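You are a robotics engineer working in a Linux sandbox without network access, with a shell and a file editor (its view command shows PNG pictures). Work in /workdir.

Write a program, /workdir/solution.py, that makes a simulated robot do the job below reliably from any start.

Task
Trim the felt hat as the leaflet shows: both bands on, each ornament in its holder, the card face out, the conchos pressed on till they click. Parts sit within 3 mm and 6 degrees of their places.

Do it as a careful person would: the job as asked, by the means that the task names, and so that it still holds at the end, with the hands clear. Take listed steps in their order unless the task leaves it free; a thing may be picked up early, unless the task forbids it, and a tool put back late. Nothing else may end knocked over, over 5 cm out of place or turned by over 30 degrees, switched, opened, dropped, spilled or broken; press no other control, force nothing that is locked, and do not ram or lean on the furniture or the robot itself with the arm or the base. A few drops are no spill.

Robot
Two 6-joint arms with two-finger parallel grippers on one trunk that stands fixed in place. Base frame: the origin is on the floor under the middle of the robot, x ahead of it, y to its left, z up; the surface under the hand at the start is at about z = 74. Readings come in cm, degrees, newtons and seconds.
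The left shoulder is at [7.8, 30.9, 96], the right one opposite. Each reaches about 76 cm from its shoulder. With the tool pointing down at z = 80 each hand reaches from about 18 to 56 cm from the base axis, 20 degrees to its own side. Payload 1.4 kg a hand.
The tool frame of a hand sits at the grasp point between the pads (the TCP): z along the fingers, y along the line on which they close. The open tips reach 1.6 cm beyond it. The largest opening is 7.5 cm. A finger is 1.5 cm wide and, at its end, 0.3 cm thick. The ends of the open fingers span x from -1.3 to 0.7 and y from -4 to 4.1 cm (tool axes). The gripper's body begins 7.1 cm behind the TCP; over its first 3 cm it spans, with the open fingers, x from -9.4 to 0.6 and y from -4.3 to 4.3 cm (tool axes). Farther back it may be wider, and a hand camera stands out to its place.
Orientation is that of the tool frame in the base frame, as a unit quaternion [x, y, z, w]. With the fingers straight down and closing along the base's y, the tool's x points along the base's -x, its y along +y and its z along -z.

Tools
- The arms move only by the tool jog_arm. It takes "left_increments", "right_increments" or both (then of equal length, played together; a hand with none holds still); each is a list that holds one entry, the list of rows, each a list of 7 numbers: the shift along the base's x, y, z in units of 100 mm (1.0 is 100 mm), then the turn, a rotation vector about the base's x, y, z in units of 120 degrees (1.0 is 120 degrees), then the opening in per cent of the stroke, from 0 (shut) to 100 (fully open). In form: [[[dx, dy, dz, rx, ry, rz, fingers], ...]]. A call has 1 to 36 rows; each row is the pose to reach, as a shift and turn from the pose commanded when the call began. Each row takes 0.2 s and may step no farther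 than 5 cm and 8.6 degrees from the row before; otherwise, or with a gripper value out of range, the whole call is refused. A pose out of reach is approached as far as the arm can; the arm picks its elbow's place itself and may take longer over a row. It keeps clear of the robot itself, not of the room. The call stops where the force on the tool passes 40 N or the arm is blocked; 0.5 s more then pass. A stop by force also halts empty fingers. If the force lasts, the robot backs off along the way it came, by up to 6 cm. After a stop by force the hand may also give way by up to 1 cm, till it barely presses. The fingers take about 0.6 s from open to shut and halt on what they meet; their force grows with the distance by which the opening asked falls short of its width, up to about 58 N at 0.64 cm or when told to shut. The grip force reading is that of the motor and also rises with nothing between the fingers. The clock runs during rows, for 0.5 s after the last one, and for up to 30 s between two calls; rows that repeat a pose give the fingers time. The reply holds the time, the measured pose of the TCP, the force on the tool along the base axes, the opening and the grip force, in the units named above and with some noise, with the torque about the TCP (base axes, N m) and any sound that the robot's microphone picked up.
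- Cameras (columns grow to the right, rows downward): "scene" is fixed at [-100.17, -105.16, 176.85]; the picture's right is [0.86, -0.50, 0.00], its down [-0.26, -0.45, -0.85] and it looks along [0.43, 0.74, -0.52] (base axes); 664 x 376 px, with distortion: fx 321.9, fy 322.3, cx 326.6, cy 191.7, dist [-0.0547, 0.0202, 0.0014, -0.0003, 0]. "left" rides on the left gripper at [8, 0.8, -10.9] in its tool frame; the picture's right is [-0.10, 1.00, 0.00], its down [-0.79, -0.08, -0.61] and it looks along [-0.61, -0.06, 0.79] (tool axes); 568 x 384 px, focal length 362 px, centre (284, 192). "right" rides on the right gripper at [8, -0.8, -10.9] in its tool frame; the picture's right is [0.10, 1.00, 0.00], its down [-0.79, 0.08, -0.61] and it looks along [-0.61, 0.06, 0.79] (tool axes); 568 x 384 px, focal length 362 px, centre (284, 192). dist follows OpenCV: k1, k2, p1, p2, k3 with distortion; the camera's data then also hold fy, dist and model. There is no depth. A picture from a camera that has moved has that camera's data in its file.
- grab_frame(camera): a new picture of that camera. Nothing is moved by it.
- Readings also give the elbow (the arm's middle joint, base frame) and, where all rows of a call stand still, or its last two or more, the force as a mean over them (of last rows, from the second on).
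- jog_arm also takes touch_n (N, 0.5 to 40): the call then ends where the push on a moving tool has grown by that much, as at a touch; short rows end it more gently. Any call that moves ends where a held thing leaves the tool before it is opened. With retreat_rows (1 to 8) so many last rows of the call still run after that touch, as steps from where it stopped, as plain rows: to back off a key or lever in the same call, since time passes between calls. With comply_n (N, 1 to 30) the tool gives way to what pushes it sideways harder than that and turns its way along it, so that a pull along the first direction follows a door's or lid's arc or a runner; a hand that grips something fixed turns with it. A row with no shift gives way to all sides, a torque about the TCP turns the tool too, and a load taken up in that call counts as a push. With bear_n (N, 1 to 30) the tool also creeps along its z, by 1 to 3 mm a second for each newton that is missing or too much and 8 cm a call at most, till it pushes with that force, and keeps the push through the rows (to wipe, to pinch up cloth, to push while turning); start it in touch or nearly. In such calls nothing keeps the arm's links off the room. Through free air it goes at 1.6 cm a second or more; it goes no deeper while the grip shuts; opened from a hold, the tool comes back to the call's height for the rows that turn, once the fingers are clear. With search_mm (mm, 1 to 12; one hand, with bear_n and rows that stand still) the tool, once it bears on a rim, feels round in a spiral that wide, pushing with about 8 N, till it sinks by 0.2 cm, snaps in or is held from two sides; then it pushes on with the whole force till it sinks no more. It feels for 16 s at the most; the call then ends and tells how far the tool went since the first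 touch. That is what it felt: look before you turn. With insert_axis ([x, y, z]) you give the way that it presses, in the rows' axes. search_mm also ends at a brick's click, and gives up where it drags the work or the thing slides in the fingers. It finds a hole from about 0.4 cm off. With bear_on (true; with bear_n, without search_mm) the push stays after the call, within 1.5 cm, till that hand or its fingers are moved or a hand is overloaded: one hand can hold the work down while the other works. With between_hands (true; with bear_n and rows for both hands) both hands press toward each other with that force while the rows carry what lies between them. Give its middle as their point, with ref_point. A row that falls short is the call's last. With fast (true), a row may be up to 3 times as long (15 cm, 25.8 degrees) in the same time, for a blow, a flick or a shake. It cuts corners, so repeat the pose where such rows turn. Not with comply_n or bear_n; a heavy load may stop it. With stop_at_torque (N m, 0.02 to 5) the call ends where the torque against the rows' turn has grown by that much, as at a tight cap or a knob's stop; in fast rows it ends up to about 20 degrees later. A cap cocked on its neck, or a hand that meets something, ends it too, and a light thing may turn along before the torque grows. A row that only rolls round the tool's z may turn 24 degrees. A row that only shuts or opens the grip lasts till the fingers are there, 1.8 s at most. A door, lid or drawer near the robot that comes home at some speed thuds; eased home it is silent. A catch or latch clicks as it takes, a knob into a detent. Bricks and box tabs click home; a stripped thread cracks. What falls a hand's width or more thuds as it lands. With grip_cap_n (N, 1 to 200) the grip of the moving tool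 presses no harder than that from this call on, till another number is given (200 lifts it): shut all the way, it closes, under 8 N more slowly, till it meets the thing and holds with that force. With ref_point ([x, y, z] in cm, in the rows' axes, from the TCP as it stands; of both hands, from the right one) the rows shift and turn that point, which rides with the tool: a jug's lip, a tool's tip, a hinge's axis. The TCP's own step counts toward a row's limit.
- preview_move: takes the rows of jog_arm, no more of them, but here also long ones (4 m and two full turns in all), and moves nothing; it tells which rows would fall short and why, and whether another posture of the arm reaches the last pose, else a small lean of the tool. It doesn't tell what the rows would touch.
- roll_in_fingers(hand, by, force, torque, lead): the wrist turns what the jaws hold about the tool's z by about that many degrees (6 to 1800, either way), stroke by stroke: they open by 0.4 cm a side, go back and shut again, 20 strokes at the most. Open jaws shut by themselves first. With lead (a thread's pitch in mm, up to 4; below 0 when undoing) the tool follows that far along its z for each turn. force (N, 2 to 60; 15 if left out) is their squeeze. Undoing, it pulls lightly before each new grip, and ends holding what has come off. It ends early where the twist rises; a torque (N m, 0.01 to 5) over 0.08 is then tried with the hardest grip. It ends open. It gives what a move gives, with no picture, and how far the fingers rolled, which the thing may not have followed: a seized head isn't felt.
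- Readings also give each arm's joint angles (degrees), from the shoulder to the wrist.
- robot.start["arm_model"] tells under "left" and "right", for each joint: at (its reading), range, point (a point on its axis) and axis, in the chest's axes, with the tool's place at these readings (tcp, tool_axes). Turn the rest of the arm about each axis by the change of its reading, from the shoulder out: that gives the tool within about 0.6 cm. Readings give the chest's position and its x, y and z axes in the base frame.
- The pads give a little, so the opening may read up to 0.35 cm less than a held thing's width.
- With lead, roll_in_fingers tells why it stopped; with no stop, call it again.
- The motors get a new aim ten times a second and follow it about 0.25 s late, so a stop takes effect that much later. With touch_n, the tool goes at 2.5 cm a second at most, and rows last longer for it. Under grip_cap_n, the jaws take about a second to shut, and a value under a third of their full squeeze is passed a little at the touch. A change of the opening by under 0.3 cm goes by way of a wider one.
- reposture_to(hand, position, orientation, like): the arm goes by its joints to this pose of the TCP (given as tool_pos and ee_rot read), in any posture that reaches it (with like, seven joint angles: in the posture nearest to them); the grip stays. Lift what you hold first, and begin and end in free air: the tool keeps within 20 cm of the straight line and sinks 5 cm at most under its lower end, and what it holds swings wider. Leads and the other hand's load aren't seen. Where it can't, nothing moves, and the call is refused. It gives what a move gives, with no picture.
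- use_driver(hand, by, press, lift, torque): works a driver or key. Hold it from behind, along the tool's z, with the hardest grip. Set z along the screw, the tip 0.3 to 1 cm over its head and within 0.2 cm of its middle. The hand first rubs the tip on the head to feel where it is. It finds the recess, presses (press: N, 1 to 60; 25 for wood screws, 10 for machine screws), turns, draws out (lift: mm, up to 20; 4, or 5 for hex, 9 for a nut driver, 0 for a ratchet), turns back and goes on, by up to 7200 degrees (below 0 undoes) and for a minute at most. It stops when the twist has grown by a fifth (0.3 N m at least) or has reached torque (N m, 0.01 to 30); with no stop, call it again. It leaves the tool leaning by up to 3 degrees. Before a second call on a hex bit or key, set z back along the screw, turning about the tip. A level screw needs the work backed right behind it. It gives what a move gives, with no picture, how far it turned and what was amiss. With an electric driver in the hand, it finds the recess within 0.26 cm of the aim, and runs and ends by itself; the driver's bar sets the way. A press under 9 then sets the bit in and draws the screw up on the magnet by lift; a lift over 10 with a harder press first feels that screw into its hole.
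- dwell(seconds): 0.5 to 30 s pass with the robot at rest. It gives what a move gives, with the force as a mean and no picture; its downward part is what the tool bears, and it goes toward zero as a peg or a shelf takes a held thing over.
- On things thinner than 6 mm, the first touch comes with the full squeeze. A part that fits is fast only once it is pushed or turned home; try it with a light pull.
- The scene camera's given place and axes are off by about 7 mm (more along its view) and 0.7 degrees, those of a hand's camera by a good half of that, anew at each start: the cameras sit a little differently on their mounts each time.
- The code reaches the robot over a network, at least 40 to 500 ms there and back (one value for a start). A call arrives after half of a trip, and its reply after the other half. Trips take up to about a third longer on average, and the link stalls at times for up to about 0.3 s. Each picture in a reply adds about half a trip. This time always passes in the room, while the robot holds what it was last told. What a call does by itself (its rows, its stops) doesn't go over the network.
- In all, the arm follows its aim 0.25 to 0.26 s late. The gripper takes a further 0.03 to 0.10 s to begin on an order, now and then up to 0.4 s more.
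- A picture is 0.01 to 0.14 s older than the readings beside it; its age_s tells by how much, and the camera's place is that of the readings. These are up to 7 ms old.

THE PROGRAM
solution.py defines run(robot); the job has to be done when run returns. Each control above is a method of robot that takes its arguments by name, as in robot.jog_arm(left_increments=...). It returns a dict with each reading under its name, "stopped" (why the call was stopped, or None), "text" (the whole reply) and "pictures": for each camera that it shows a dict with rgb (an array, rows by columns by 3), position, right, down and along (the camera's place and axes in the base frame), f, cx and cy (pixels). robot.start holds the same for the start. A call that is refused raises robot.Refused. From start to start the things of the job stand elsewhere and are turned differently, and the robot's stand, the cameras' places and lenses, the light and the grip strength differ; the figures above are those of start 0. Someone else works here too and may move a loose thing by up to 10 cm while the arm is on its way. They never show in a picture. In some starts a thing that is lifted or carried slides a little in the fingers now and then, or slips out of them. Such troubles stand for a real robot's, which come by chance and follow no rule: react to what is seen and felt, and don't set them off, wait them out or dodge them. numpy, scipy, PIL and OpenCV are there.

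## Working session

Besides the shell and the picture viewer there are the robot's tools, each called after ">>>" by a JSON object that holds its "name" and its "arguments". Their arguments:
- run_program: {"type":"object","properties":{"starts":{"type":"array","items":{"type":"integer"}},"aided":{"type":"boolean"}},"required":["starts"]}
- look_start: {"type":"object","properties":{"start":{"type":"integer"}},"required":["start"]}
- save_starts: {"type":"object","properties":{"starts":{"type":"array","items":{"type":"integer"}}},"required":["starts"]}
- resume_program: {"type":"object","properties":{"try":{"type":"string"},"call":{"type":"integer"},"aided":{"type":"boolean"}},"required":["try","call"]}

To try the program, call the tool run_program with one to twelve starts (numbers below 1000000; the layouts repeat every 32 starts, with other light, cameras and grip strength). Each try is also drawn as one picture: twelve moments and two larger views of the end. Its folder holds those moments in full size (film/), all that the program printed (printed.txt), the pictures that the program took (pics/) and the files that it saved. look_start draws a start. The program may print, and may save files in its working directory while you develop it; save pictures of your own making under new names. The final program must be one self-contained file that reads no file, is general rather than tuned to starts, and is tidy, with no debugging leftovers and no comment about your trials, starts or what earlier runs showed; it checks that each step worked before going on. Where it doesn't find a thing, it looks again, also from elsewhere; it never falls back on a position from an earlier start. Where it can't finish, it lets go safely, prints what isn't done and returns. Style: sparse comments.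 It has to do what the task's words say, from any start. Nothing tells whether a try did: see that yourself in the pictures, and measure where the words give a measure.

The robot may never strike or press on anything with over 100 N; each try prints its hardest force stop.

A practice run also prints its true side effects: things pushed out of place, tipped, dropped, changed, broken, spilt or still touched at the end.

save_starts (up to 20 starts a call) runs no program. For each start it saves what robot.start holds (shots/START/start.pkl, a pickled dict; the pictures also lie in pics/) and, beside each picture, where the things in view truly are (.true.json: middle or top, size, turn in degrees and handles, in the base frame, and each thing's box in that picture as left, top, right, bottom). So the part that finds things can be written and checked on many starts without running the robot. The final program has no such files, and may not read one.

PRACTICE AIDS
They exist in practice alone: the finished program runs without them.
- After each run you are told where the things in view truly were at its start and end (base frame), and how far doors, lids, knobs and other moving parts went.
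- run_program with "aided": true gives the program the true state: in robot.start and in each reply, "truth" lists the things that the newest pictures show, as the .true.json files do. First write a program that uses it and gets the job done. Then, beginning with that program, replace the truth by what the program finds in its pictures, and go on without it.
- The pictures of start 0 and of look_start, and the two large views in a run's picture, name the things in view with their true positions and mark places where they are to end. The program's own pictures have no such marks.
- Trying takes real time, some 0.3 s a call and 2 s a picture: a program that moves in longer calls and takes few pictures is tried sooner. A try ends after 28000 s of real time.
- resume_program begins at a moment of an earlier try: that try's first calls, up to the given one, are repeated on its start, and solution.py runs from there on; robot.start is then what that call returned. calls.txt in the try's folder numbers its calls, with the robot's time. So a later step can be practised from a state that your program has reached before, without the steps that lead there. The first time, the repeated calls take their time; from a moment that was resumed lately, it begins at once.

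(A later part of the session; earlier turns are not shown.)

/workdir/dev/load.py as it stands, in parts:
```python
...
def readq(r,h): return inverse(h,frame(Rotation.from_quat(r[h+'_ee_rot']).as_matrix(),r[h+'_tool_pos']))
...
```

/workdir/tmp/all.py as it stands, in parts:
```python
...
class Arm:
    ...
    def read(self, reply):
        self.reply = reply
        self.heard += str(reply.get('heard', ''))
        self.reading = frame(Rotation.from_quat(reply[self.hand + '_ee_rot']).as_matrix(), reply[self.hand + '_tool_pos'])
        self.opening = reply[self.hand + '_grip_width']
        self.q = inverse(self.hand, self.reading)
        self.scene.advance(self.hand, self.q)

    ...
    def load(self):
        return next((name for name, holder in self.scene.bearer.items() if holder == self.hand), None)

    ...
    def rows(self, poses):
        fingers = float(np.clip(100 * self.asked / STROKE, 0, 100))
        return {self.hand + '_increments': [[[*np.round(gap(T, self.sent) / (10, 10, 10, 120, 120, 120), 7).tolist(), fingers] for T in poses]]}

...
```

>>> {"name": "run_program", "arguments": {"starts": [7,3,8,30], "aided": true}}

```text
start 7: the program ran to its end; ended at 1031 s after 837 calls; force stops 0; side effects: none; picture: runs/025_start7/film.png
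truly, at the start (base frame, cm): western felt hat middle [38.0, -7.4, 79.6], turned -90.0 degrees; leather hat band middle [28.8, 22.6, 76.2], turned -90.0 degrees; turquoise bead hat band middle [28.7, -40.0, 76.0], turned -94.0 degrees; barred pheasant feather middle [44.1, 25.8, 82.6], turned -90.0 degrees; teal feather middle [44.4, 14.2, 82.0], turned -90.0 degrees; red feather middle [44.2, 31.6, 81.4], turned -90.0 degrees; dried button flower middle [44.2, 20.0, 80.3], turned -90.0 degrees; star hat pick middle [44.4, -49.6, 78.7], turned -94.0 degrees; heart hat pick middle [45.3, -38.1, 78.5], turned -94.0 degrees; daisy hat pick middle [44.8, -43.8, 78.6], turned -94.0 degrees; small playing card middle [45.4, -32.4, 77.8], turned -94.0 degrees; silver concho middle [35.9, 44.2, 74.5], turned 46.0 degrees; silver concho middle [25.9, 39.5, 74.5], turned 126.0 degrees; hat pick board middle [33.2, -40.3, 75.5], turned -94.0 degrees; feather board middle [32.5, 23.0, 75.9], turned -90.0 degrees
truly, at the end (base frame, cm): western felt hat middle [38.3, -7.6, 79.6], turned -90.0 degrees; leather hat band middle [37.6, -7.7, 75.9], turned -92.0 degrees; turquoise bead hat band middle [38.1, -7.7, 77.7], turned -93.0 degrees; barred pheasant feather middle [35.9, 2.7, 82.6], turned -110.0 degrees; teal feather middle [33.1, 1.0, 81.9], turned -104.0 degrees; red feather middle [30.7, -1.2, 81.4], turned -101.0 degrees; dried button flower middle [29.4, -4.1, 80.3], turned -97.0 degrees; star hat pick middle [30.1, -13.3, 78.7], turned -84.0 degrees; heart hat pick middle [32.4, -16.2, 78.5], turned -80.0 degrees; daisy hat pick middle [35.5, -18.0, 78.6], turned -73.0 degrees; small playing card middle [28.8, -7.9, 77.8], turned -92.0 degrees; silver concho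 middle [38.2, -21.3, 75.1], turned -146.0 degrees; silver concho middle [42.6, -20.5, 75.1], turned -128.0 degrees; silver concho middle [33.8, -20.4, 75.1], turned -133.0 degrees; hat pick board middle [33.4, -40.3, 75.5], turned -94.0 degrees; feather board middle [32.5, 23.0, 75.9], turned -90.0 degrees

start 3: the program ran to its end; ended at 926 s after 682 calls; force stops 0; side effects: trim concho2 is still touched; picture: runs/025_start3/film.png
truly, at the start (base frame, cm): western felt hat middle [36.2, -14.2, 79.6], turned -90.0 degrees; leather hat band middle [27.2, 17.4, 76.2], turned -95.0 degrees; turquoise bead hat band middle [27.5, -47.3, 76.0], turned -81.0 degrees; barred pheasant feather middle [42.8, 19.3, 82.6], turned -95.0 degrees; teal feather middle [42.1, 7.7, 82.0], turned -95.0 degrees; red feather middle [43.3, 25.1, 81.4], turned -95.0 degrees; dried button flower middle [42.4, 13.5, 80.3], turned -95.0 degrees; heart hat pick middle [43.3, -41.7, 78.5], turned -81.0 degrees; daisy hat pick middle [44.2, -47.4, 78.6], turned -81.0 degrees; small playing card middle [42.1, -36.2, 77.8], turned -81.0 degrees; silver concho middle [53.3, 19.1, 74.5], turned 161.0 degrees; silver concho middle [49.7, 8.8, 74.5], turned 60.0 degrees; hat pick board middle [32.0, -46.6, 75.5], turned -81.0 degrees; hat trimming leaflet middle [64.5, -13.6, 87.3], turned -87.0 degrees; feather board middle [31.0, 17.5, 75.9], turned -95.0 degrees
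truly, at the end (base frame, cm): western felt hat middle [36.1, -13.9, 79.6], turned -90.0 degrees; leather hat band middle [35.5, -13.8, 75.9], turned -90.0 degrees; turquoise bead hat band middle [36.0, -13.8, 77.7], turned -91.0 degrees; barred pheasant feather middle [42.8, 19.3, 82.6], turned -95.0 degrees; teal feather middle [42.1, 7.7, 82.0], turned -95.0 degrees; red feather middle [43.3, 25.1, 81.4], turned -95.0 degrees; dried button flower middle [42.4, 13.5, 80.3], turned -95.0 degrees; star hat pick middle [45.1, -53.2, 78.7], turned -81.0 degrees; heart hat pick middle [43.3, -41.7, 78.5], turned -81.0 degrees; daisy hat pick middle [44.2, -47.4, 78.6], turned -81.0 degrees; small playing card middle [26.3, -14.3, 77.8], turned -90.0 degrees; silver concho middle [53.3, 19.1, 74.5], turned 161.0 degrees; silver concho middle [31.7, -26.8, 75.1], turned -98.0 degrees; silver concho middle [25.1, -43.1, 100.2], turned 48.0 degrees; hat pick board middle [32.0, -46.6, 75.5], turned -81.0 degrees; feather board middle [31.0, 17.5, 75.9], turned -95.0 degrees
230 418 FAILED concho 1 the right arm stopped on its way: a row fell short
421 651 FAILED concho 2 a concho does not click on
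496 723 FAILED concho 2 a concho does not click on
593 831 FAILED concho 2 a concho does not click on
679 918 FAILED concho 2 a concho does not click on
Not done: concho 2. a concho does not click on
Not done: concho 3. 
Not done: star. 
Not done: heart. 
Not done: daisy. 
Not done: flower. 
Not done: red. 
Not done: teal. 
Not done: pheasant.

start 8: the program ran to its end; ended at 1237 s after 706 calls; force stops 0; side effects: none; picture: runs/025_start8/film.png
truly, at the start (base frame, cm): western felt hat middle [42.5, -4.0, 79.6], turned -90.0 degrees; leather hat band middle [32.8, 28.4, 76.2], turned -90.0 degrees; turquoise bead hat band middle [31.5, -35.8, 76.0], turned -86.0 degrees; barred pheasant feather middle [48.2, 31.4, 82.6], turned -90.0 degrees; teal feather middle [48.4, 19.9, 82.0], turned -90.0 degrees; red feather middle [48.3, 37.3, 81.4], turned -90.0 degrees; dried button flower middle [48.2, 25.7, 80.3], turned -90.0 degrees; star hat pick middle [48.5, -43.0, 78.7], turned -86.0 degrees; heart hat pick middle [47.6, -31.5, 78.5], turned -86.0 degrees; daisy hat pick middle [48.0, -37.3, 78.6], turned -86.0 degrees; silver concho middle [55.2, 28.0, 74.5], turned -39.0 degrees; silver concho middle [43.1, 47.4, 74.5], turned -180.0 degrees; feather board middle [36.6, 28.7, 75.9], turned -90.0 degrees; hat pick board middle [35.9, -35.4, 75.5], turned -86.0 degrees
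truly, at the end (base frame, cm): western felt hat middle [42.4, -4.0, 79.6], turned -90.0 degrees; leather hat band middle [41.8, -4.1, 75.9], turned -88.0 degrees; turquoise bead hat band middle [42.3, -4.1, 77.7], turned -90.0 degrees; barred pheasant feather middle [39.7, 6.6, 82.6], turned -107.0 degrees; teal feather middle [36.5, 4.2, 81.9], turned -101.0 degrees; red feather middle [34.8, 2.4, 81.4], turned -97.0 degrees; dried button flower middle [33.3, -1.0, 80.3], turned -93.0 degrees; star hat pick middle [34.7, -10.6, 78.7], turned -82.0 degrees; heart hat pick middle [37.1, -13.0, 78.5], turned -76.0 degrees; daisy hat pick middle [40.4, -14.5, 78.6], turned -70.0 degrees; small playing card middle [32.7, -4.9, 77.8], turned -88.0 degrees; silver concho middle [42.3, -17.8, 75.1], turned 49.0 degrees; silver concho middle [37.9, -16.8, 75.1], turned -30.0 degrees; silver concho middle [46.7, -16.9, 75.2], turned -99.0 degrees; hat pick board middle [36.0, -35.4, 75.5], turned -86.0 degrees; feather board middle [36.6, 28.7, 75.9], turned -90.0 degrees

start 30: the program ran to its end; ended at 1599 s after 956 calls; force stops 0; side effects: none; picture: runs/025_start30/film.png
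truly, at the start (base frame, cm): western felt hat middle [44.1, -9.6, 79.6], turned -87.0 degrees; leather hat band middle [33.8, 22.6, 76.2], turned -90.0 degrees; turquoise bead hat band middle [30.5, -41.7, 76.0], turned -88.0 degrees; barred pheasant feather middle [49.1, 25.8, 82.6], turned -90.0 degrees; teal feather middle [49.4, 14.2, 82.0], turned -90.0 degrees; red feather middle [49.2, 31.6, 81.4], turned -90.0 degrees; dried button flower middle [49.2, 20.0, 80.3], turned -90.0 degrees; star hat pick middle [47.3, -49.5, 78.7], turned -87.0 degrees; heart hat pick middle [46.8, -37.9, 78.5], turned -88.0 degrees; daisy hat pick middle [47.1, -43.7, 78.6], turned -87.0 degrees; small playing card middle [46.3, -32.3, 77.8], turned -88.0 degrees; silver concho middle [45.1, 39.9, 74.5], turned 19.0 degrees; silver concho middle [38.0, 43.1, 74.5], turned 177.0 degrees; hat pick board middle [35.0, -41.5, 75.5], turned -88.0 degrees; feather board middle [37.5, 23.0, 75.9], turned -90.0 degrees
truly, at the end (base frame, cm): western felt hat middle [43.2, -11.7, 79.6], turned -82.0 degrees; leather hat band middle [42.7, -11.8, 75.9], turned -77.0 degrees; turquoise bead hat band middle [43.2, -11.6, 77.7], turned -77.0 degrees; barred pheasant feather middle [31.0, 5.3, 75.0], turned 4.0 degrees; teal feather middle [35.6, -4.7, 81.9], turned -99.0 degrees; red feather middle [28.4, -0.3, 74.8], turned -133.0 degrees; dried button flower middle [33.9, -10.4, 80.3], turned -83.0 degrees; star hat pick middle [37.3, -19.3, 77.7], turned 100.0 degrees; heart hat pick middle [39.9, -21.4, 78.5], turned -69.0 degrees; daisy hat pick middle [42.1, -24.5, 74.8], turned 24.0 degrees; small playing card middle [34.2, -14.2, 77.8], turned -77.0 degrees; silver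 concho middle [45.2, -25.3, 75.1], turned -3.0 degrees; silver concho middle [40.7, -25.0, 75.1], turned 114.0 degrees; silver concho middle [49.5, -23.8, 75.1], turned -101.0 degrees; hat pick board middle [35.1, -41.5, 75.5], turned -88.0 degrees; feather board middle [32.8, 20.1, 75.9], turned -104.0 degrees
539 878 FAILED daisy the daisy is not seated
554 905 FAILED daisy the fingers missed the daisy
574 936 FAILED daisy the fingers missed the daisy
591 965 FAILED daisy the fingers missed the daisy
672 1091 FAILED red the red is not seated
694 1125 FAILED red the fingers missed the red
717 1160 FAILED red the fingers missed the red
740 1197 FAILED red the fingers missed the red
764 1237 FAILED teal the hat is not where it was
794 1321 FAILED teal the teal is not seated
798 1329 FAILED teal the feather board is not where it was
888 1473 FAILED pheasant the pheasant is not seated
909 1509 FAILED pheasant the fingers missed the pheasant
931 1549 FAILED pheasant the fingers missed the pheasant
953 1589 FAILED pheasant the fingers missed the pheasant
Not done: daisy. the fingers missed the daisy
Not done: red. the fingers missed the red
Not done: pheasant. the fingers missed the pheasant
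```

View /workdir/runs/025_start7/film.png

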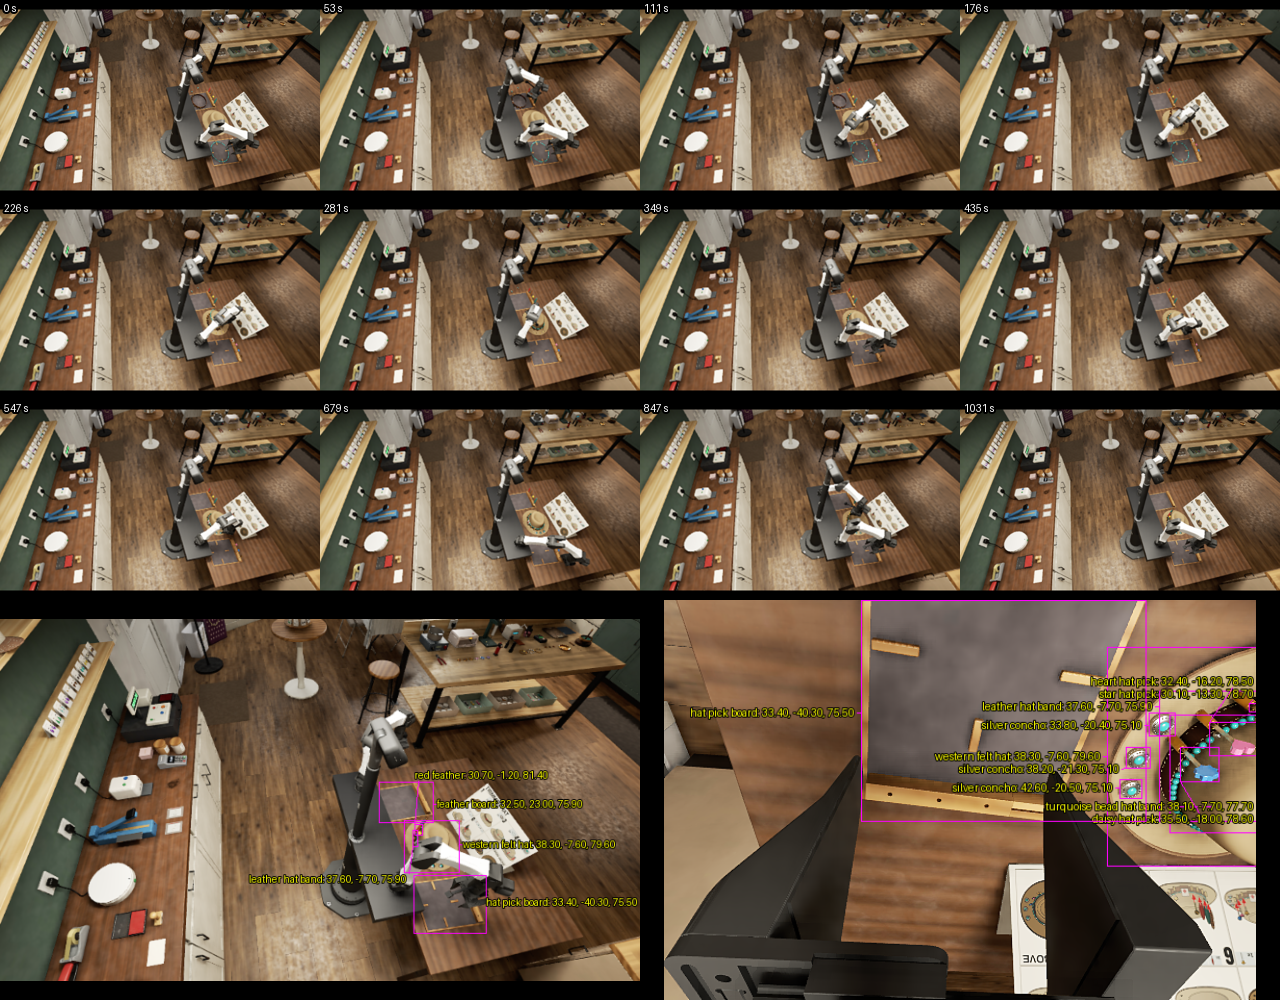

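```bash
cd /workdir; cp -r dev/src dev/src_025; grep -v "look \|take \|press " runs/025_start7/trace.txt | cut -c1-190 | head -120
```

```text
[8 19s] found feather board [32.64 22.97 74.  ] -90.25 | ((32.50 23.00 75.90) -90.00 0 (74.00 77.80))
[8 19s] found leather band [29.46 22.79 74.84] -90.28 | ((28.80 22.60 76.20) -90.00 0 (74.80 77.60))
[21 76s] found pick board [ 33.13 -40.09  74.  ] -93.54 | ((33.20 -40.30 75.50) -94.00 0 (74.00 77.00))
[21 76s] found bead band [ 28.5  -39.7   76.15] -93.59 | ((28.70 -40.00 76.00) -94.00 0 (75.60 76.40))
[25 114s] found hat [37.93 -7.51 74.  ] -90.25 | ((38.00 -7.40 79.60) -90.00 0 (74.00 85.20))
[25 114s] leaflet ([ 67.11 -11.32  74.  ] -86.89)
[25 114s] DONE survey
[27 147s] studs [ 0.15 -0.23 -0.5 ] hat 61/90
[27 147s] DONE hat | ((38.00 -7.40 79.60) -90.00 0 (74.00 85.20))
[28 147s] plan leather band right [9.19 2.64 3.03] -67.17 20.85 (1.18 0.50) | ((28.80 22.60 76.20) -90.00 0 (74.80 77.60))
[39 166s] grip leather band 0.33 [-0.07  0.04 -0.04 -0.25 -0.28  0.03] | ((29.80 23.00 76.40) -96.00 0 (74.90 77.80))
[41 167s] lift leather band feather 38/52 leather 27/56 hat 36/41 [ 0.01  0.17 -0.18  0.56 -0.57  4.65] | ((29.60 22.70 80.10) -96.00 1 (78.50 81.60))
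[51 186s] release leather band 5.40 [ 0.19 -0.02  4.99 -0.53  0.28  0.11] | ((37.30 -7.90 80.50) -89.00 3 (78.40 82.60))
[58 197s] check leather band feather 84/88 leather 109/136 hat 37/44 [-0.01 -0.04  0.04  0.28 -0.22  1.93] | ((37.50 -7.40 75.90) -87.00 0 (74.50 77.30))
[61 199s] check leather band feather 20/20 leather 105/130 hat 84/115 [-0.08 -0.   -0.05  0.02  0.1   2.58] | ((37.50 -7.40 75.90) -87.00 0 (74.50 77.30))
[61 199s] DONE leather band | ((37.50 -7.40 75.90) -87.00 0 (74.50 77.30))
[63 199s] plan bead band right [9.44 2.76 0.88] -69.36 5.00 (0.76) | ((28.70 -40.00 76.00) -94.00 0 (75.60 76.40))
[73 216s] grip bead band 0.73 [ 0.01 -0.05 -0.    0.39 -0.14 -0.06] | ((29.40 -39.80 76.00) -98.00 0 (75.60 76.40))
[75 217s] lift bead band pick bo 29/30 bead ba 16/18 hat 0/12 [ 0.02 -0.05 -0.02  1.14 -0.67  2.95] | ((29.50 -39.80 80.10) -98.00 0 (79.70 80.50))
[84 234s] release bead band 6.80 [ 0.34  0.    3.08 -0.97 -0.59  0.  ] | ((38.20 -7.70 80.30) -91.00 3 (79.20 81.40))
[91 244s] check bead band feather 44/44 leather 127/156 bead ba 45/56 hat 39/47 [ 0.19  0.08  0.03 -0.63 -0.17  0.49] | ((38.10 -7.50 77.70) -89.00 0 (77.30 78.10))
[94 247s] check bead band feather 19/19 leather 102/113 bead ba 41/57 hat 94/119 [ 0.15  0.1  -0.05 -0.96  0.12  0.73] | ((38.10 -7.50 77.70) -89.00 0 (77.30 78.10))
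[94 247s] DONE bead band | ((38.10 -7.50 77.70) -89.00 0 (77.30 78.10))
[97 251s] rack card pick bo 44/49 card 38/40 hat 36/45 | [25.48  6.23  3.3 ] -7.00 2 74.80
[100 251s] plan card 3.76 -0.00 15.00 | [25.48  6.23  3.3 ] -7.00 2 74.80
[110 266s] grip card 0.01 [-0.07 -0.01 -0.09  0.48 -0.17  0.02] | [25.49  6.33  3.3 ] -5.00 1 74.80
[126 286s] dip card [-0.22  0.44] [ 0.48  0.    1.65 -0.6  -9.97  0.24] | [ 0.09 -9.36  4.8 ] -2.00 4 76.20
[127 287s] slid card [-0.19  0.46] [ 0.26 -0.2   1.68 -0.83 -9.95 -0.12] | [ 0.09 -9.36  4.8 ] -2.00 4 76.20
[128 288s] sink card [-0.25  0.32] [ 0.38 -0.06  1.57 -0.52 -8.64 -0.5 ] | [ 0.09 -9.36  4.8 ] -2.00 3 76.20
[129 289s] sink card [-0.24  0.09] [ 0.34 -0.05  1.46 -0.26 -4.92 -0.53] | [ 0.29 -9.37  4.7 ] -2.00 1 76.20
[130 290s] sink card [-0.13 -0.02] [ 0.31 -0.03  1.47 -0.21 -1.68 -0.69] | [ 0.49 -9.37  4.8 ] -2.00 4 76.20
[140 297s] dip card [0.29 0.8 ] [ 0.43  0.13  2.08  0.76 -7.6  -0.75] | [ 0.15 -9.25  5.5 ] -2.00 3 76.90
[150 306s] dip card [0.35 0.85] [ 0.41 -0.01  2.14  0.98 -7.61  0.03] | [ 0.24 -9.46  5.5 ] -3.00 4 76.90
[160 313s] dip card [-0.48  0.09] [ 0.62  0.03  1.34  0.53 -8.55 -0.18] | [ 0.34 -9.46  4.6 ] -3.00 4 76.00
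[161 314s] slid card [-0.42  0.12] [-0.13 -0.16  1.39  1.18 -8.15  0.12] | [ 0.26 -9.45  4.6 ] -1.00 4 76.00
[162 315s] sink card [-0.96 -0.46] [-0.01 -0.07  0.83  0.19 -7.66 -0.37] | [ 0.26 -9.45  4.1 ] -1.00 4 75.50
[167 319s] square 1.75 -0.84 ((37.50 -7.20 75.90) -92.00 0 (74.50 77.30)) ((38.00 -7.30 79.60) -90.00 0 (74.00 85.20))
[167 319s] release card [  1.45  -0.04   1.22  -1.25 -12.92   1.55] | [ 0.61 -9.33  3.5 ] -1.00 3 74.90
[173 330s] check card feather 43/45 leather 120/169 pick bo 18/18 card 52/54 hat 74/98 [-0.06 -0.02  0.14 -0.75 -0.58 -1.87] | [ 0.42 -9.54  3.3 ] -1.00 1 74.80
[173 330s] DONE card | [ 0.42 -9.54  3.3 ] -1.00 1 74.80
[176 338s] spot [26.31 39.55 75.3 ] 0.57 (25)
[176 338s] spot [36.27 44.13 75.3 ] 0.58 (26)
[176 338s] spot [48.87 34.09 75.3 ] 0.42 (18 30)
[182 349s] inspect concho 1 ((53 0) (56 0)) [26.43 39.69 74.01] ([25.9 39.5 74.5] 0)
[244 349s] fetch concho 1 left (0.84 0.84 0.84 0.93)
[260 372s] grip concho 1 2.29 [-0.33 -0.03  0.03  0.02 -0.45 -0.16]
[262 374s] lift concho 1 feather 15/15 concho  24/32 [-0.27 -0.11  0.09 -0.93  0.5  -0.  ]
[331 374s] relay concho 1 1.18 left [24.  6. 74.]
[363 422s] grip concho 1 2.28 [-0.2   0.02  0.25  0.16 -0.21  0.14]
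[365 423s] lift concho 1 feather 17/17 leather 47/67 hat 0/18 concho  21/33 [-0.12 -0.18  0.23 -0.69  0.7   0.  ]
[384 449s] check concho 1 leather 13/27 pick bo 15/19 hat 36/56 concho  28/38 ([12.8 -4.5  1.1] 0)
[384 449s] DONE concho 1
[390 464s] inspect concho 2 ((61 0) (60 0)) [36.53 44.2  74.01] ([35.9 44.2 74.5] 0)
[403 464s] fetch concho 2 left (0.00 0.00 0.38 0.89)
[416 479s] grip concho 2 2.27 [-0.07  0.    0.08  0.02  0.04 -0.07]
[418 481s] lift concho 2 feather 18/18 concho  25/33 [-0.06  0.02  0.03 -0.07  0.08  0.  ]
[422 481s] relay concho 2 0.00 left [24.  6. 74.]
[441 519s] grip concho 2 2.25 [-0.01  0.04  0.07 -0.23  0.01  0.14]
[443 521s] lift concho 2 feather 24/24 leather 34/58 hat 25/36 concho  16/32 [ 0.   -0.04  0.03  0.37 -0.03 -0.  ]
[462 546s] check concho 2 leather 0/26 pick bo 16/18 hat 26/32 concho  32/40 ([13.8  0.   1.1] 0)
[462 546s] DONE concho 2
[468 563s] inspect concho 3 ((0 0) (29 29)) [48.66 33.97 74.45] ([48.2 34.2 75. ] 28)
[492 563s] fetch concho 3 left (4.35 5.65 2.40 2.40)
[504 583s] grip concho 3 2.23 [ 0.03  0.05 -0.05  0.06 -0.52  0.09]
[506 585s] lift concho 3 hat 0/16 concho  18/36 [ 0.13 -0.02  0.01  0.6   1.35 -0.  ]
[510 585s] relay concho 3 0.08 left [24.  6. 74.]
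[532 629s] grip concho 3 2.26 [-0.    0.06  0.14 -0.18 -0.31 -0.27]
[534 630s] lift concho 3 feather 26/26 leather 37/59 hat 26/36 concho  18/33 [ 0.01 -0.04  0.06 -0.54  0.58  0.  ]
[562 664s] check concho 3 pick bo 26/28 hat 23/35 concho  27/40 ([12.9  4.3  1.1] 0)
[562 664s] DONE concho 3
[565 670s] rack star pick bo 48/52 star 20/24 | [41.84  7.82  4.2 ] -2.00 4 74.70
[568 670s] plan star 1.20 180.00 10.00 | [41.84  7.82  4.2 ] -2.00 4 74.70
[579 685s] grip star 0.55 [ 0.   -0.04  0.07  0.06 -0.1  -0.17] | [41.84  7.72  4.2 ] -3.00 4 74.70
[594 707s] peck star (0 0) [ 0.02 -0.12  1.84 -1.06 -0.58  0.07] | [ 6.26 -7.84  6.2 ] 7.00 0 76.80
[597 709s] release star [-0.05 -0.04  0.14 -0.48 -0.52  0.27] | [ 6.06 -7.84  4.5 ] 7.00 0 75.10
[603 719s] check star feather 21/23 leather 133/181 pick bo 36/36 star 24/26 hat 71/99 [ 0.04  0.    0.14 -0.92 -2.61  0.92] | [ 5.86 -7.85  4.2 ] 8.00 4 74.70
[603 719s] DONE star | [ 5.86 -7.85  4.2 ] 8.00 4 74.70
[606 724s] rack heart pick bo 52/54 heart 25/37 hat 19/24 | [30.22  8.21  4.  ] -2.00 4 74.70
[608 724s] plan heart 0.25 180.00 0.00 | [30.22  8.21  4.  ] -2.00 4 74.70
[620 740s] grip heart 0.48 [-0.08 -0.03 -0.02 -0.17  0.42  0.35] | [30.21  8.41  4.  ] -3.00 4 74.80
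[633 756s] peck heart (0 0) [-0.07  0.    1.79 -1.32 -0.39  0.19] | [ 8.79 -5.5   5.5 ] 11.00 3 76.30
[635 758s] release heart [-0.01 -0.08  0.38 -0.91 -0.34  0.06] | [ 8.69 -5.6   4.1 ] 11.00 3 74.90
[641 766s] check heart leather 127/173 pick bo 37/38 heart 20/37 hat 55/62 [ 0.05 -0.01  0.08 -0.57 -1.79  0.34] | [ 8.59 -5.5   4.  ] 12.00 5 74.70
[641 766s] DONE heart | [ 8.59 -5.5   4.  ] 12.00 5 74.70
[644 771s] rack daisy pick bo 53/56 daisy 33/35 | [35.97  7.58  4.1 ] -3.00 4 74.70
[644 771s] plan daisy 0.00 180.00 0.00 | [35.97  7.58  4.1 ] -3.00 4 74.70
[654 785s] grip daisy 0.51 [-0.02  0.02 -0.06 -0.3  -0.12 -0.04] | [35.97  7.48  4.1 ] -3.00 3 74.70
[669 802s] peck daisy (0 0) [-0.03  0.05  1.76 -1.36 -0.25  0.38] | [10.43 -2.27  5.7 ] 18.00 1 76.30
[671 804s] release daisy [-0.04 -0.12  0.19 -1.34 -0.51  0.37] | [10.56 -2.08  4.1 ] 19.00 1 74.80
[677 812s] check daisy leather 92/131 pick bo 33/36 daisy 20/35 hat 37/41 [-0.02  0.02  0.04 -1.15 -1.45  1.05] | [10.37 -2.19  4.1 ] 19.00 3 74.70
[677 812s] DONE daisy | [10.37 -2.19  4.1 ] 19.00 3 74.70
[682 822s] rack flower feather 41/49 flower 17/19 hat 19/34 | [-27.91   5.18   5.8 ] 2.00 1 74.80
[685 822s] plan flower 0.00 -120.00 0.00 | [-27.91   5.18   5.8 ] 2.00 1 74.80
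[695 836s] grip flower 1.92 [ 0.06  0.03  0.11  0.18 -0.13 -0.32] | [-27.91   5.18   5.8 ] 2.00 2 74.70
[710 857s] peck flower (0 0) [ 0.06  0.07  1.79 -0.41  0.93  0.65] | [-3.5  -8.98  7.3 ] -4.00 1 76.20
[713 859s] release flower [-0.04 -0.01  0.33 -0.73  1.1   0.16] | [-3.6  -8.98  5.8 ] -5.00 1 74.80
[719 867s] check flower feather 36/38 flower 20/22 leather 141/174 pick bo 30/30 hat 66/96 [-0.04  0.    0.11 -1.55  4.15 -0.03] | [-3.3  -8.97  5.8 ] -5.00 4 74.70
[719 867s] DONE flower | [-3.3  -8.97  5.8 ] -5.00 4 74.70
[722 873s] rack red feather 42/48 red 62/70 | [-39.51   4.77   6.9 ] 2.00 1 74.80
[725 873s] plan red 0.12 180.00 5.00 | [-39.51   4.77   6.9 ] 2.00 1 74.80
[735 888s] grip red 0.11 [-0.04  0.03 -0.06 -0.39  0.28  0.14] | [-39.51   4.77   6.9 ] 2.00 1 74.80
[751 909s] peck red (0 0) [-0.   -0.06  1.76 -1.49  0.88 -0.41] | [-6.36 -7.58  8.3 ] -9.00 1 76.20
[753 910s] release red [ 0.05 -0.03  0.37 -1.39  0.78 -0.4 ] | [-6.36 -7.58  7.  ] -9.00 1 74.90
[759 921s] check red feather 39/43 red 65/74 leather 143/177 pick bo 16/16 hat 63/78 [ 0.01 -0.01  0.32 -2.59  0.9   0.76] | [-6.36 -7.58  6.9 ] -9.00 1 74.80
[759 921s] DONE red | [-6.36 -7.58  6.9 ] -9.00 1 74.80
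[761 927s] rack teal feather 24/26 teal 51/70 hat 21/30 | [-22.02   5.59   7.5 ] 2.00 1 74.80
[761 927s] plan teal 1.04 -0.00 15.00 | [-22.02   5.59   7.5 ] 2.00 1 74.80
[772 943s] grip teal 0.10 [-0.08 -0.03 -0.02  0.21 -0.07  0.12] | [-22.02   5.59   7.5 ] 3.00 2 74.80
[788 960s] peck teal (0 0) [ 0.03  0.12  1.42 -1.62  0.58 -0.48] | [-8.73 -5.36  8.8 ] -13.00 2 76.10
[790 962s] release teal [ 0.07  0.13  0.37 -0.95  0.33 -0.32] | [-8.83 -5.46  7.7 ] -13.00 1 75.00
[796 973s] check teal feather 39/43 teal 52/74 leather 124/167 hat 43/51 [-0.02 -0.01  0.38 -4.16  1.6   0.1 ] | [-8.63 -5.35  7.5 ] -12.00 3 74.80
[796 973s] DONE teal | [-8.63 -5.35  7.5 ] -12.00 3 74.80
[799 978s] rack pheasant feather 33/35 pheasan 54/70 hat 19/24 | [-33.61   4.98   8.1 ] 2.00 2 74.80
[799 978s] plan pheasant 0.00 -0.00 0.00 | [-33.61   4.98   8.1 ] 2.00 2 74.80
[811 994s] grip pheasant 0.07 [-0.01 -0.05 -0.06  0.49  0.27  0.29] | [-33.61   4.98   8.2 ] 2.00 1 74.90
[826 1011s] peck pheasant (0 0) [-0.03 -0.02  1.87 -1.67  1.44 -0.  ] | [-10.43  -2.62   9.8 ] -18.00 1 76.50
[829 1013s] release pheasant [-0.08 -0.06  0.15 -1.14  1.37 -0.19] | [-10.53  -2.72   8.1 ] -18.00 1 74.80
[835 1023s] check pheasant feather 39/41 pheasan 53/72 leather 51/86 hat 19/36 [-0.01 -0.01  0.38 -4.04  0.48  0.46] | [-10.33  -2.51   8.1 ] -18.00 3 74.80
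[835 1023s] DONE pheasant | [-10.33  -2.51   8.1 ] -18.00 3 74.80
```

```bash
cd /workdir && awk -F'[][ ]' '$2>=200 && $2<=425' runs/025_start3/trace.txt | cut -c1-230 | head -75; awk -F'[][ ]' '$2>=108 && $2<=168' runs/025_start7/trace.txt | grep look | cut -c1-200
```

```text
[201 390s] spot [53.65 17.71 75.3 ] 0.51 (33)
[207 399s] inspect concho 1 ((58 0) (54 0)) [28.55 16.76 74.87] ([27.8 17.4 75.3] 0)
[230 418s] CALL []
[230 418s] FAILED concho 1 the right arm stopped on its way: a row fell short
[238 436s] inspect concho 1 ((58 0) (52 0)) [28.51 16.79 74.87] ([27.8 17.4 75.3] 0)
[261 454s] take concho 1 feather 28/29 concho  23/39
[265 458s] take concho 1 feather 28/29 concho  27/39
[269 462s] take concho 1 feather 13/14 concho  25/39
[274 469s] grip concho 1 2.27 [-0.19 -0.64  0.71 -1.3   0.69  0.36]
[276 471s] lift concho 1 feather 45/48 hat 8/8 concho  20/34 [-0.17  0.09  0.66 -1.19 -1.03  0.  ]
[283 484s] look concho 1 leather 33/60 pick bo 10/10 hat 17/36 concho  17/35
[287 488s] look concho 1 leather 32/61 pick bo 9/9 hat 0/30 concho  19/34
[291 492s] look concho 1 leather 0/46 pick bo 9/9 hat 18/30 concho  21/34
[295 497s] press 0.10 [-0.14 -0.28 -0.01] (-4.20 0.00 2.80)  ([12.7 -4.9  1.4] 3)
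[296 498s] press -0.40 [-0.11 -0.17 -0.09] (-2.20 -1.00 8.20)  ([12.7 -4.9  1.4] 2)
[297 499s] press -0.90 [-0.16 -0.2  -0.16] (-1.60 -2.20 12.00)  ([12.7 -4.9  1.4] 2)
[298 500s] press -1.40 [-0.15 -0.21 -0.21] (-2.90 -1.70 17.50)  ([12.7 -4.9  1.4] 2)
[299 501s] press -1.90 [-0.15 -0.21 -0.25] (-1.50 -2.00 21.30)  ([12.7 -4.9  1.4] 2)
[304 504s] look concho 1 leather 0/45 pick bo 8/8 hat 15/28 concho  24/34
[308 509s] press 0.10 [ 0.02  0.09 -0.01] (1.00 -1.30 1.50)  ([12.9 -4.5  1.4] 3)
[309 510s] press -0.40 [ 0.04  0.12 -0.37] (-1.00 -1.30 5.50) snap ([12.9 -4.5  1.1] 3)
[313 515s] check concho 1 leather 25/41 pick bo 13/13 hat 16/30 concho  31/40 ([12.88 -4.48  1.1 ] 0)
[313 515s] DONE concho 1
[318 533s] inspect concho 2 ((69 0) (70 0)) [50.29  7.32 74.  ] ([49.7  8.8 74.5] 0)
[324 548s] take concho 2 concho  23/41
[328 552s] take concho 2 concho  21/41
[332 556s] take concho 2 feather 0/9 concho  0/42
[337 563s] grip concho 2 2.25 [ 0.19 -0.   -0.08  1.02 -0.17 -0.27]
[339 565s] lift concho 2 concho  0/36 [ 0.18  0.1   0.03 -0.08  0.15  0.  ]
[344 577s] look concho 2 feather 0/17 leather 47/65 hat 61/111 concho  23/36
[348 581s] look concho 2 feather 0/17 leather 21/36 hat 58/106 concho  0/36
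[352 585s] look concho 2 feather 0/16 leather 11/17 pick bo 6/13 hat 54/104 concho  20/36
[356 590s] press 0.10 [-0.32 -0.21  0.35] (-3.50 -0.10 6.70)  ([13.5  -0.16  1.4 ] 2)
[357 591s] press -0.40 [-0.32 -0.23  0.31] (-0.30 -0.30 11.30)  ([13.4  -0.17  1.4 ] 2)
[358 592s] press -0.90 [-0.36 -0.23  0.22] (-3.20 -1.00 17.10)  ([13.4  -0.17  1.4 ] 2)
[359 593s] press -1.40 [-0.43 -0.23  0.2 ] (-5.40 -1.80 20.50)  ([13.4  -0.17  1.4 ] 2)
[364 596s] look concho 2 feather 0/16 leather 13/15 pick bo 0/15 hat 65/102 concho  17/36
[368 601s] press 0.10 [-0.15  0.16  0.33] (-1.20 -0.20 7.70)  ([13.6   0.24  1.5 ] 4)
[369 602s] press -0.40 [-0.17  0.16  0.28] (-4.30 0.40 12.50)  ([13.6   0.24  1.5 ] 4)
[370 603s] press -0.90 [-0.24  0.17  0.26] (-4.30 -0.40 17.20)  ([13.6   0.24  1.4 ] 4)
[371 604s] press -1.40 [-0.3   0.16  0.19] (-5.40 -3.30 21.00)  ([13.5   0.24  1.4 ] 4)
[376 607s] look concho 2 feather 0/16 leather 11/16 pick bo 8/16 hat 57/106 concho  0/36
[380 613s] press 0.10 [0.05 0.28 0.4 ] (-1.50 -0.40 7.20)  ([13.8   0.34  1.5 ] 5)
[381 614s] press -0.40 [0.07 0.28 0.33] (-4.80 -0.10 12.60)  ([13.8   0.34  1.5 ] 5)
[382 614s] press -0.90 [0.08 0.29 0.28] (-4.70 -0.60 16.30)  ([13.8   0.34  1.4 ] 5)
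[383 615s] press -1.40 [0.04 0.3  0.22] (-5.40 0.10 20.10)  ([13.69  0.44  1.4 ] 5)
[388 619s] look concho 2 leather 13/18 pick bo 7/13 hat 65/107 concho  17/36
[392 624s] press 0.10 [-0.13  0.3   0.41] (-1.60 0.80 5.20)  ([13.5   0.34  1.4 ] 5)
[393 625s] press -0.40 [-0.13  0.31  0.32] (-4.80 -1.00 13.00)  ([13.5   0.34  1.4 ] 5)
[394 625s] press -0.90 [-0.17  0.32  0.27] (-4.20 -0.80 17.00)  ([13.4   0.33  1.4 ] 5)
[395 626s] press -1.40 [-0.2   0.35  0.24] (-5.20 0.20 20.30)  ([13.4   0.33  1.4 ] 4)
[400 630s] look concho 2 leather 12/16 pick bo 8/14 hat 63/105 concho  19/36
[404 635s] press 0.10 [0.04 0.48 0.43] (-2.30 -0.20 7.10)  ([13.59  0.54  1.4 ] 5)
[405 636s] press -0.40 [-0.05  0.51  0.37] (-4.80 -1.10 12.00)  ([13.49  0.54  1.4 ] 5)
[406 637s] press -0.90 [-0.09  0.54  0.29] (-5.10 -1.50 16.20)  ([13.49  0.54  1.4 ] 5)
[407 638s] press -1.40 [-0.05  0.56  0.24] (-4.60 0.20 19.90)  ([13.49  0.54  1.4 ] 5)
[408 639s] press -1.90 [-0.09  0.58  0.18] (-5.30 0.30 23.20)  ([13.39  0.63  1.4 ] 5)
[413 642s] look concho 2 leather 12/16 pick bo 8/13 hat 58/102 concho  22/36
[417 647s] press 0.10 [0.01 0.18 0.42] (-2.50 -0.20 5.60)  ([13.6   0.14  1.4 ] 5)
[418 648s] press -0.40 [-0.03  0.24  0.39] (2.60 -1.30 9.00)  ([13.5   0.14  1.4 ] 5)
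[419 649s] press -0.90 [0.02 0.2  0.28] (-4.40 0.20 17.60)  ([13.5   0.14  1.4 ] 5)
[420 650s] press -1.40 [-0.03  0.21  0.19] (-3.60 -0.50 20.80)  ([13.5   0.14  1.4 ] 5)
[421 651s] FAILED concho 2 a concho does not click on
[114 277s] look card leather 42/60 card 10/18 hat 12/23 | [ 1.01 -9.82  7.2 ] 0.00 10 78.50
[118 280s] look card leather 30/47 card 0/18 hat 12/23 | [ 0.63 -9.5   5.9 ] 0.00 10 77.10
[121 282s] look card leather 26/36 card 0/20 hat 13/22 | [ 0.22 -9.57  5.4 ] -3.00 6 76.70
[135 293s] look card feather 10/18 leather 26/42 card 17/20 hat 12/23 | [ 0.15 -9.25  5.4 ] 0.00 2 76.90
[145 301s] look card feather 10/15 leather 21/36 card 0/10 hat 12/24 | [ 0.25 -9.26  5.5 ] -2.00 3 76.90
[155 309s] look card feather 9/13 leather 28/45 card 7/10 hat 10/21 | [ 0.54 -9.76  5.5 ] -3.00 4 76.90
[163 315s] look card feather 6/8 leather 0/29 hat 13/21 | [ 0.26 -9.45  4.1 ] -1.00 3 75.50
[167 319s] look card feather 18/23 leather 17/28 card 6/10 hat 17/23 | [ 0.61 -9.33  3.5 ] -1.00 3 74.90
```

```bash
cd /workdir && cat > dev/calls.py <<'E'
import sys; exec(open('/workdir/dev/load.py').read())
L=pickle.load(open(f'/workdir/runs/{sys.argv[1]}/log.pkl','rb'))
for e in L['log']:
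    if int(sys.argv[2])<=e['n']<=int(sys.argv[3]):
        r=e['r']
        if e['name']=='jog_arm':
            h=[k for k in e['kw'] if 'incr' in k][0].split('_')[0]; rows=e['kw'][h+'_increments'][0]
            ex=[l[:230] for l in r['text'].splitlines() if not l.startswith((h+'_','left_','right_','chest','time','truth')) and 'joints allow' not in l]
            print(e['n'],h[0],len(rows),np.array(rows[-1][:3])*10,'->',np.array(r[h+'_tool_pos']),'q',readq(r,h).round(1),'F',r[h+'_wrist_force'],r[h+'_grip_width'],*ex)
        elif e['name']=='grab_frame': print(e['n'],'pic')
E
python3 dev/calls.py 025_start3 228 232; python3 dev/calls.py 025_start3 260 275;  python3 dev/calls.py 025_start3 352 368
```

```text
228 l 17 [-3.12 25.93 19.73] -> [ 23.65  43.92 101.07] q [ 32.9   0.9  97.2  85.1  -0.5 -30.7] F [0.7, -0.3, -2.8] 7.51
229 r 2 [0. 0. 0.] -> [ 26.95 -43.95 100.88] q [-28.1   0.8  96.9  78.9  -1.   28.9] F [-2.2, 1.7, -2.4] 4.21
230 r 34 [ -0.27  63.51 -20.88] -> [27.11 14.7  82.97] q [ 73.6  60.6  50.4  72.7 -11.6  94. ] F [-1.9, -9.2, 0.6] 4.21 right hand out of reach, approached as far as the arm can: row 30 (row 30: the arm would meet the robot's body; short by 0.4 cm and 1.0 degrees)
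231 r 8 [-0.2   0.22  3.84] -> [27.08 15.59 87.15] q [ 73.6  61.   39.8  81.4 -10.4  93.9] F [-2.2, -11.8, -0.3] 4.21
232 r 30 [ -1.04 -58.61  14.27] -> [ 25.83 -43.09 100.45] q [-26.7  -2.6 101.4  77.4  -2.7  27.2] F [3.1, -0.7, 2.2] 4.21
260 r 35 [  1.26  62.3  -20.96] -> [27.14 18.97 79.99] q [  59.7   63.9   49.9   62.9    7.8 -104. ] F [-4.3, -8.3, 0.2] 4.21
261 pic
262 r 3 [0.65 0.11 0.73] -> [27.5  19.18 79.35] q [  59.4   63.9   51.6   60.     7.9 -103.7] F [3.7, 7.5, -1.0] 4.21
263 r 1 [-0.59 -0.35 -1.  ] -> [27.46 19.53 80.43] q [  59.6   64.1   48.8   62.4    8.1 -103.3] F [-5.8, -9.3, 0.7] 4.21
264 r 1 [ 0.37 -0.07 -0.56] -> [27.21 19.07 79.75] q [  59.6   65.    48.3   63.5    7.9 -103.1] F [-5.3, -9.2, 1.6] 4.21
265 pic
266 r 5 [ 0.45  0.54 -0.15] -> [27.54 19.23 77.41] q [  59.4   65.    54.    56.     8.  -103.9] F [5.5, 8.3, -0.5] 4.21
267 r 1 [-0.6  -0.68 -1.92] -> [27.37 19.38 77.89] q [  59.6   65.    52.9   57.1    8.1 -103.3] F [-5.2, -8.6, 1.8] 4.21
268 r 1 [ 0.36  0.17 -0.05] -> [27.38 19.2  77.61] q [  59.6   65.8   51.8   58.3    7.8 -103.5] F [-4.0, -7.2, 1.5] 4.21
269 pic
270 r 1 [-0.03 -0.01  0.04] -> [27.59 19.39 77.62] q [  59.6   66.7   49.8   59.3    7.4 -103.2] F [-5.6, -8.8, 1.1] 4.21
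271 r 1 [-0.23 -0.11  0.05] -> [27.53 19.23 77.71] q [  59.5   67.1   48.9   60.6    7.5 -103.2] F [-5.4, -8.4, 1.3] 4.21
272 r 1 [0.4  0.62 1.44] -> [27.64 19.33 77.7 ] q [  59.5   67.2   48.6   60.5    7.4 -103.1] F [3.4, 6.1, 0.3] 4.21
273 r 2 [0. 0. 0.] -> [27.61 19.38 77.52] q [  59.6   67.3   48.9   60.1    7.3 -103.1] F [2.9, 5.8, 0.8] 2.28
274 r 2 [0. 0. 0.] -> [27.6  19.36 77.51] q [  59.6   67.2   49.    60.     7.3 -103.1] F [-1.2, -0.3, 0.0] 2.27
275 r 6 [0.36 0.63 4.23] -> [27.89 19.74 80.97] q [  59.5   66.8   41.9   67.4    7.3 -103.1] F [0.5, 0.0, -1.1] 2.27
352 pic
353 r 1 [-0.43 -0.05 -0.54] -> [ 35.27 -27.77  76.69] q [ -3.4  24.5 128.9  29.5  27.8 103.1] F [2.3, 0.5, -0.5] 2.25
354 r 1 [ 0.   -0.   -0.34] -> [ 35.35 -27.89  76.53] q [ -3.4  25.4 127.7  30.6  27.4 103.3] F [-2.5, 1.6, 1.3] 2.25
355 r 1 [ 0.11 -0.05  0.91] -> [ 35.12 -27.87  76.64] q [ -3.4  24.7 128.7  30.   27.5 102.9] F [3.6, -0.3, -2.9] 2.25
356 r 1 [-0.06  0.01 -1.48] -> [ 35.26 -27.87  76.47] q [ -3.4  26.  127.1  31.5  27.5 103. ] F [-3.5, -0.1, 6.7] 2.25
357 r 1 [-0.02  0.01 -0.72] -> [ 35.25 -27.87  76.44] q [ -3.4  26.1 127.1  31.5  27.4 103.1] F [-0.3, -0.3, 11.3] 2.25
358 r 1 [-0.05 -0.   -0.51] -> [ 35.25 -27.84  76.34] q [ -3.6  26.4 127.   31.4  27.9 103.1] F [-3.2, -1.0, 17.1] 2.25
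359 r 1 [ 0.02 -0.   -0.52] -> [ 35.25 -27.79  76.31] q [ -3.9  26.5 127.1  31.2  28.5 103.2] F [-5.4, -1.8, 20.5] 2.25
360 r 1 [ 0.23 -0.04  3.49] -> [ 35.34 -27.9   76.84] q [ -4.   25.1 127.4  31.6  28.4 103.7] F [5.2, -0.5, -3.2] 2.25
361 r 1 [ 0.21 -0.04 -0.04] -> [ 35.52 -27.98  76.96] q [ -4.   24.5 128.   30.5  28.2 103.2] F [3.1, -0.7, -2.7] 2.25
362 r 1 [-0.35  0.04 -0.87] -> [ 35.52 -27.94  76.83] q [ -4.   25.2 127.3  31.3  28.3 103.7] F [-4.3, 1.4, 1.8] 2.25
363 r 1 [ 0.14 -0.04  0.9 ] -> [ 35.25 -27.94  76.85] q [ -4.1  24.8 127.9  31.3  28.3 104. ] F [5.0, -0.2, -2.9] 2.25
364 pic
365 r 1 [ 0.13 -0.02 -0.79] -> [ 35.6  -27.98  76.68] q [ -4.1  24.8 128.5  29.4  28.3 103.9] F [2.1, -0.4, 0.2] 2.25
366 r 1 [-0.26  0.02 -0.3 ] -> [ 35.47 -27.98  76.62] q [ -4.   25.4 127.6  30.7  28.2 103.9] F [-3.7, 1.2, 0.7] 2.25
367 r 1 [ 0.18 -0.05  0.89] -> [ 35.28 -27.99  76.71] q [ -4.1  25.1 128.   30.8  28.2 103.9] F [4.3, -1.8, -3.9] 2.25
368 r 1 [-0.16 -0.   -1.68] -> [ 35.57 -28.03  76.49] q [ -4.2  25.2 128.5  29.1  28.3 104. ] F [-1.2, -0.2, 7.7] 2.25
```

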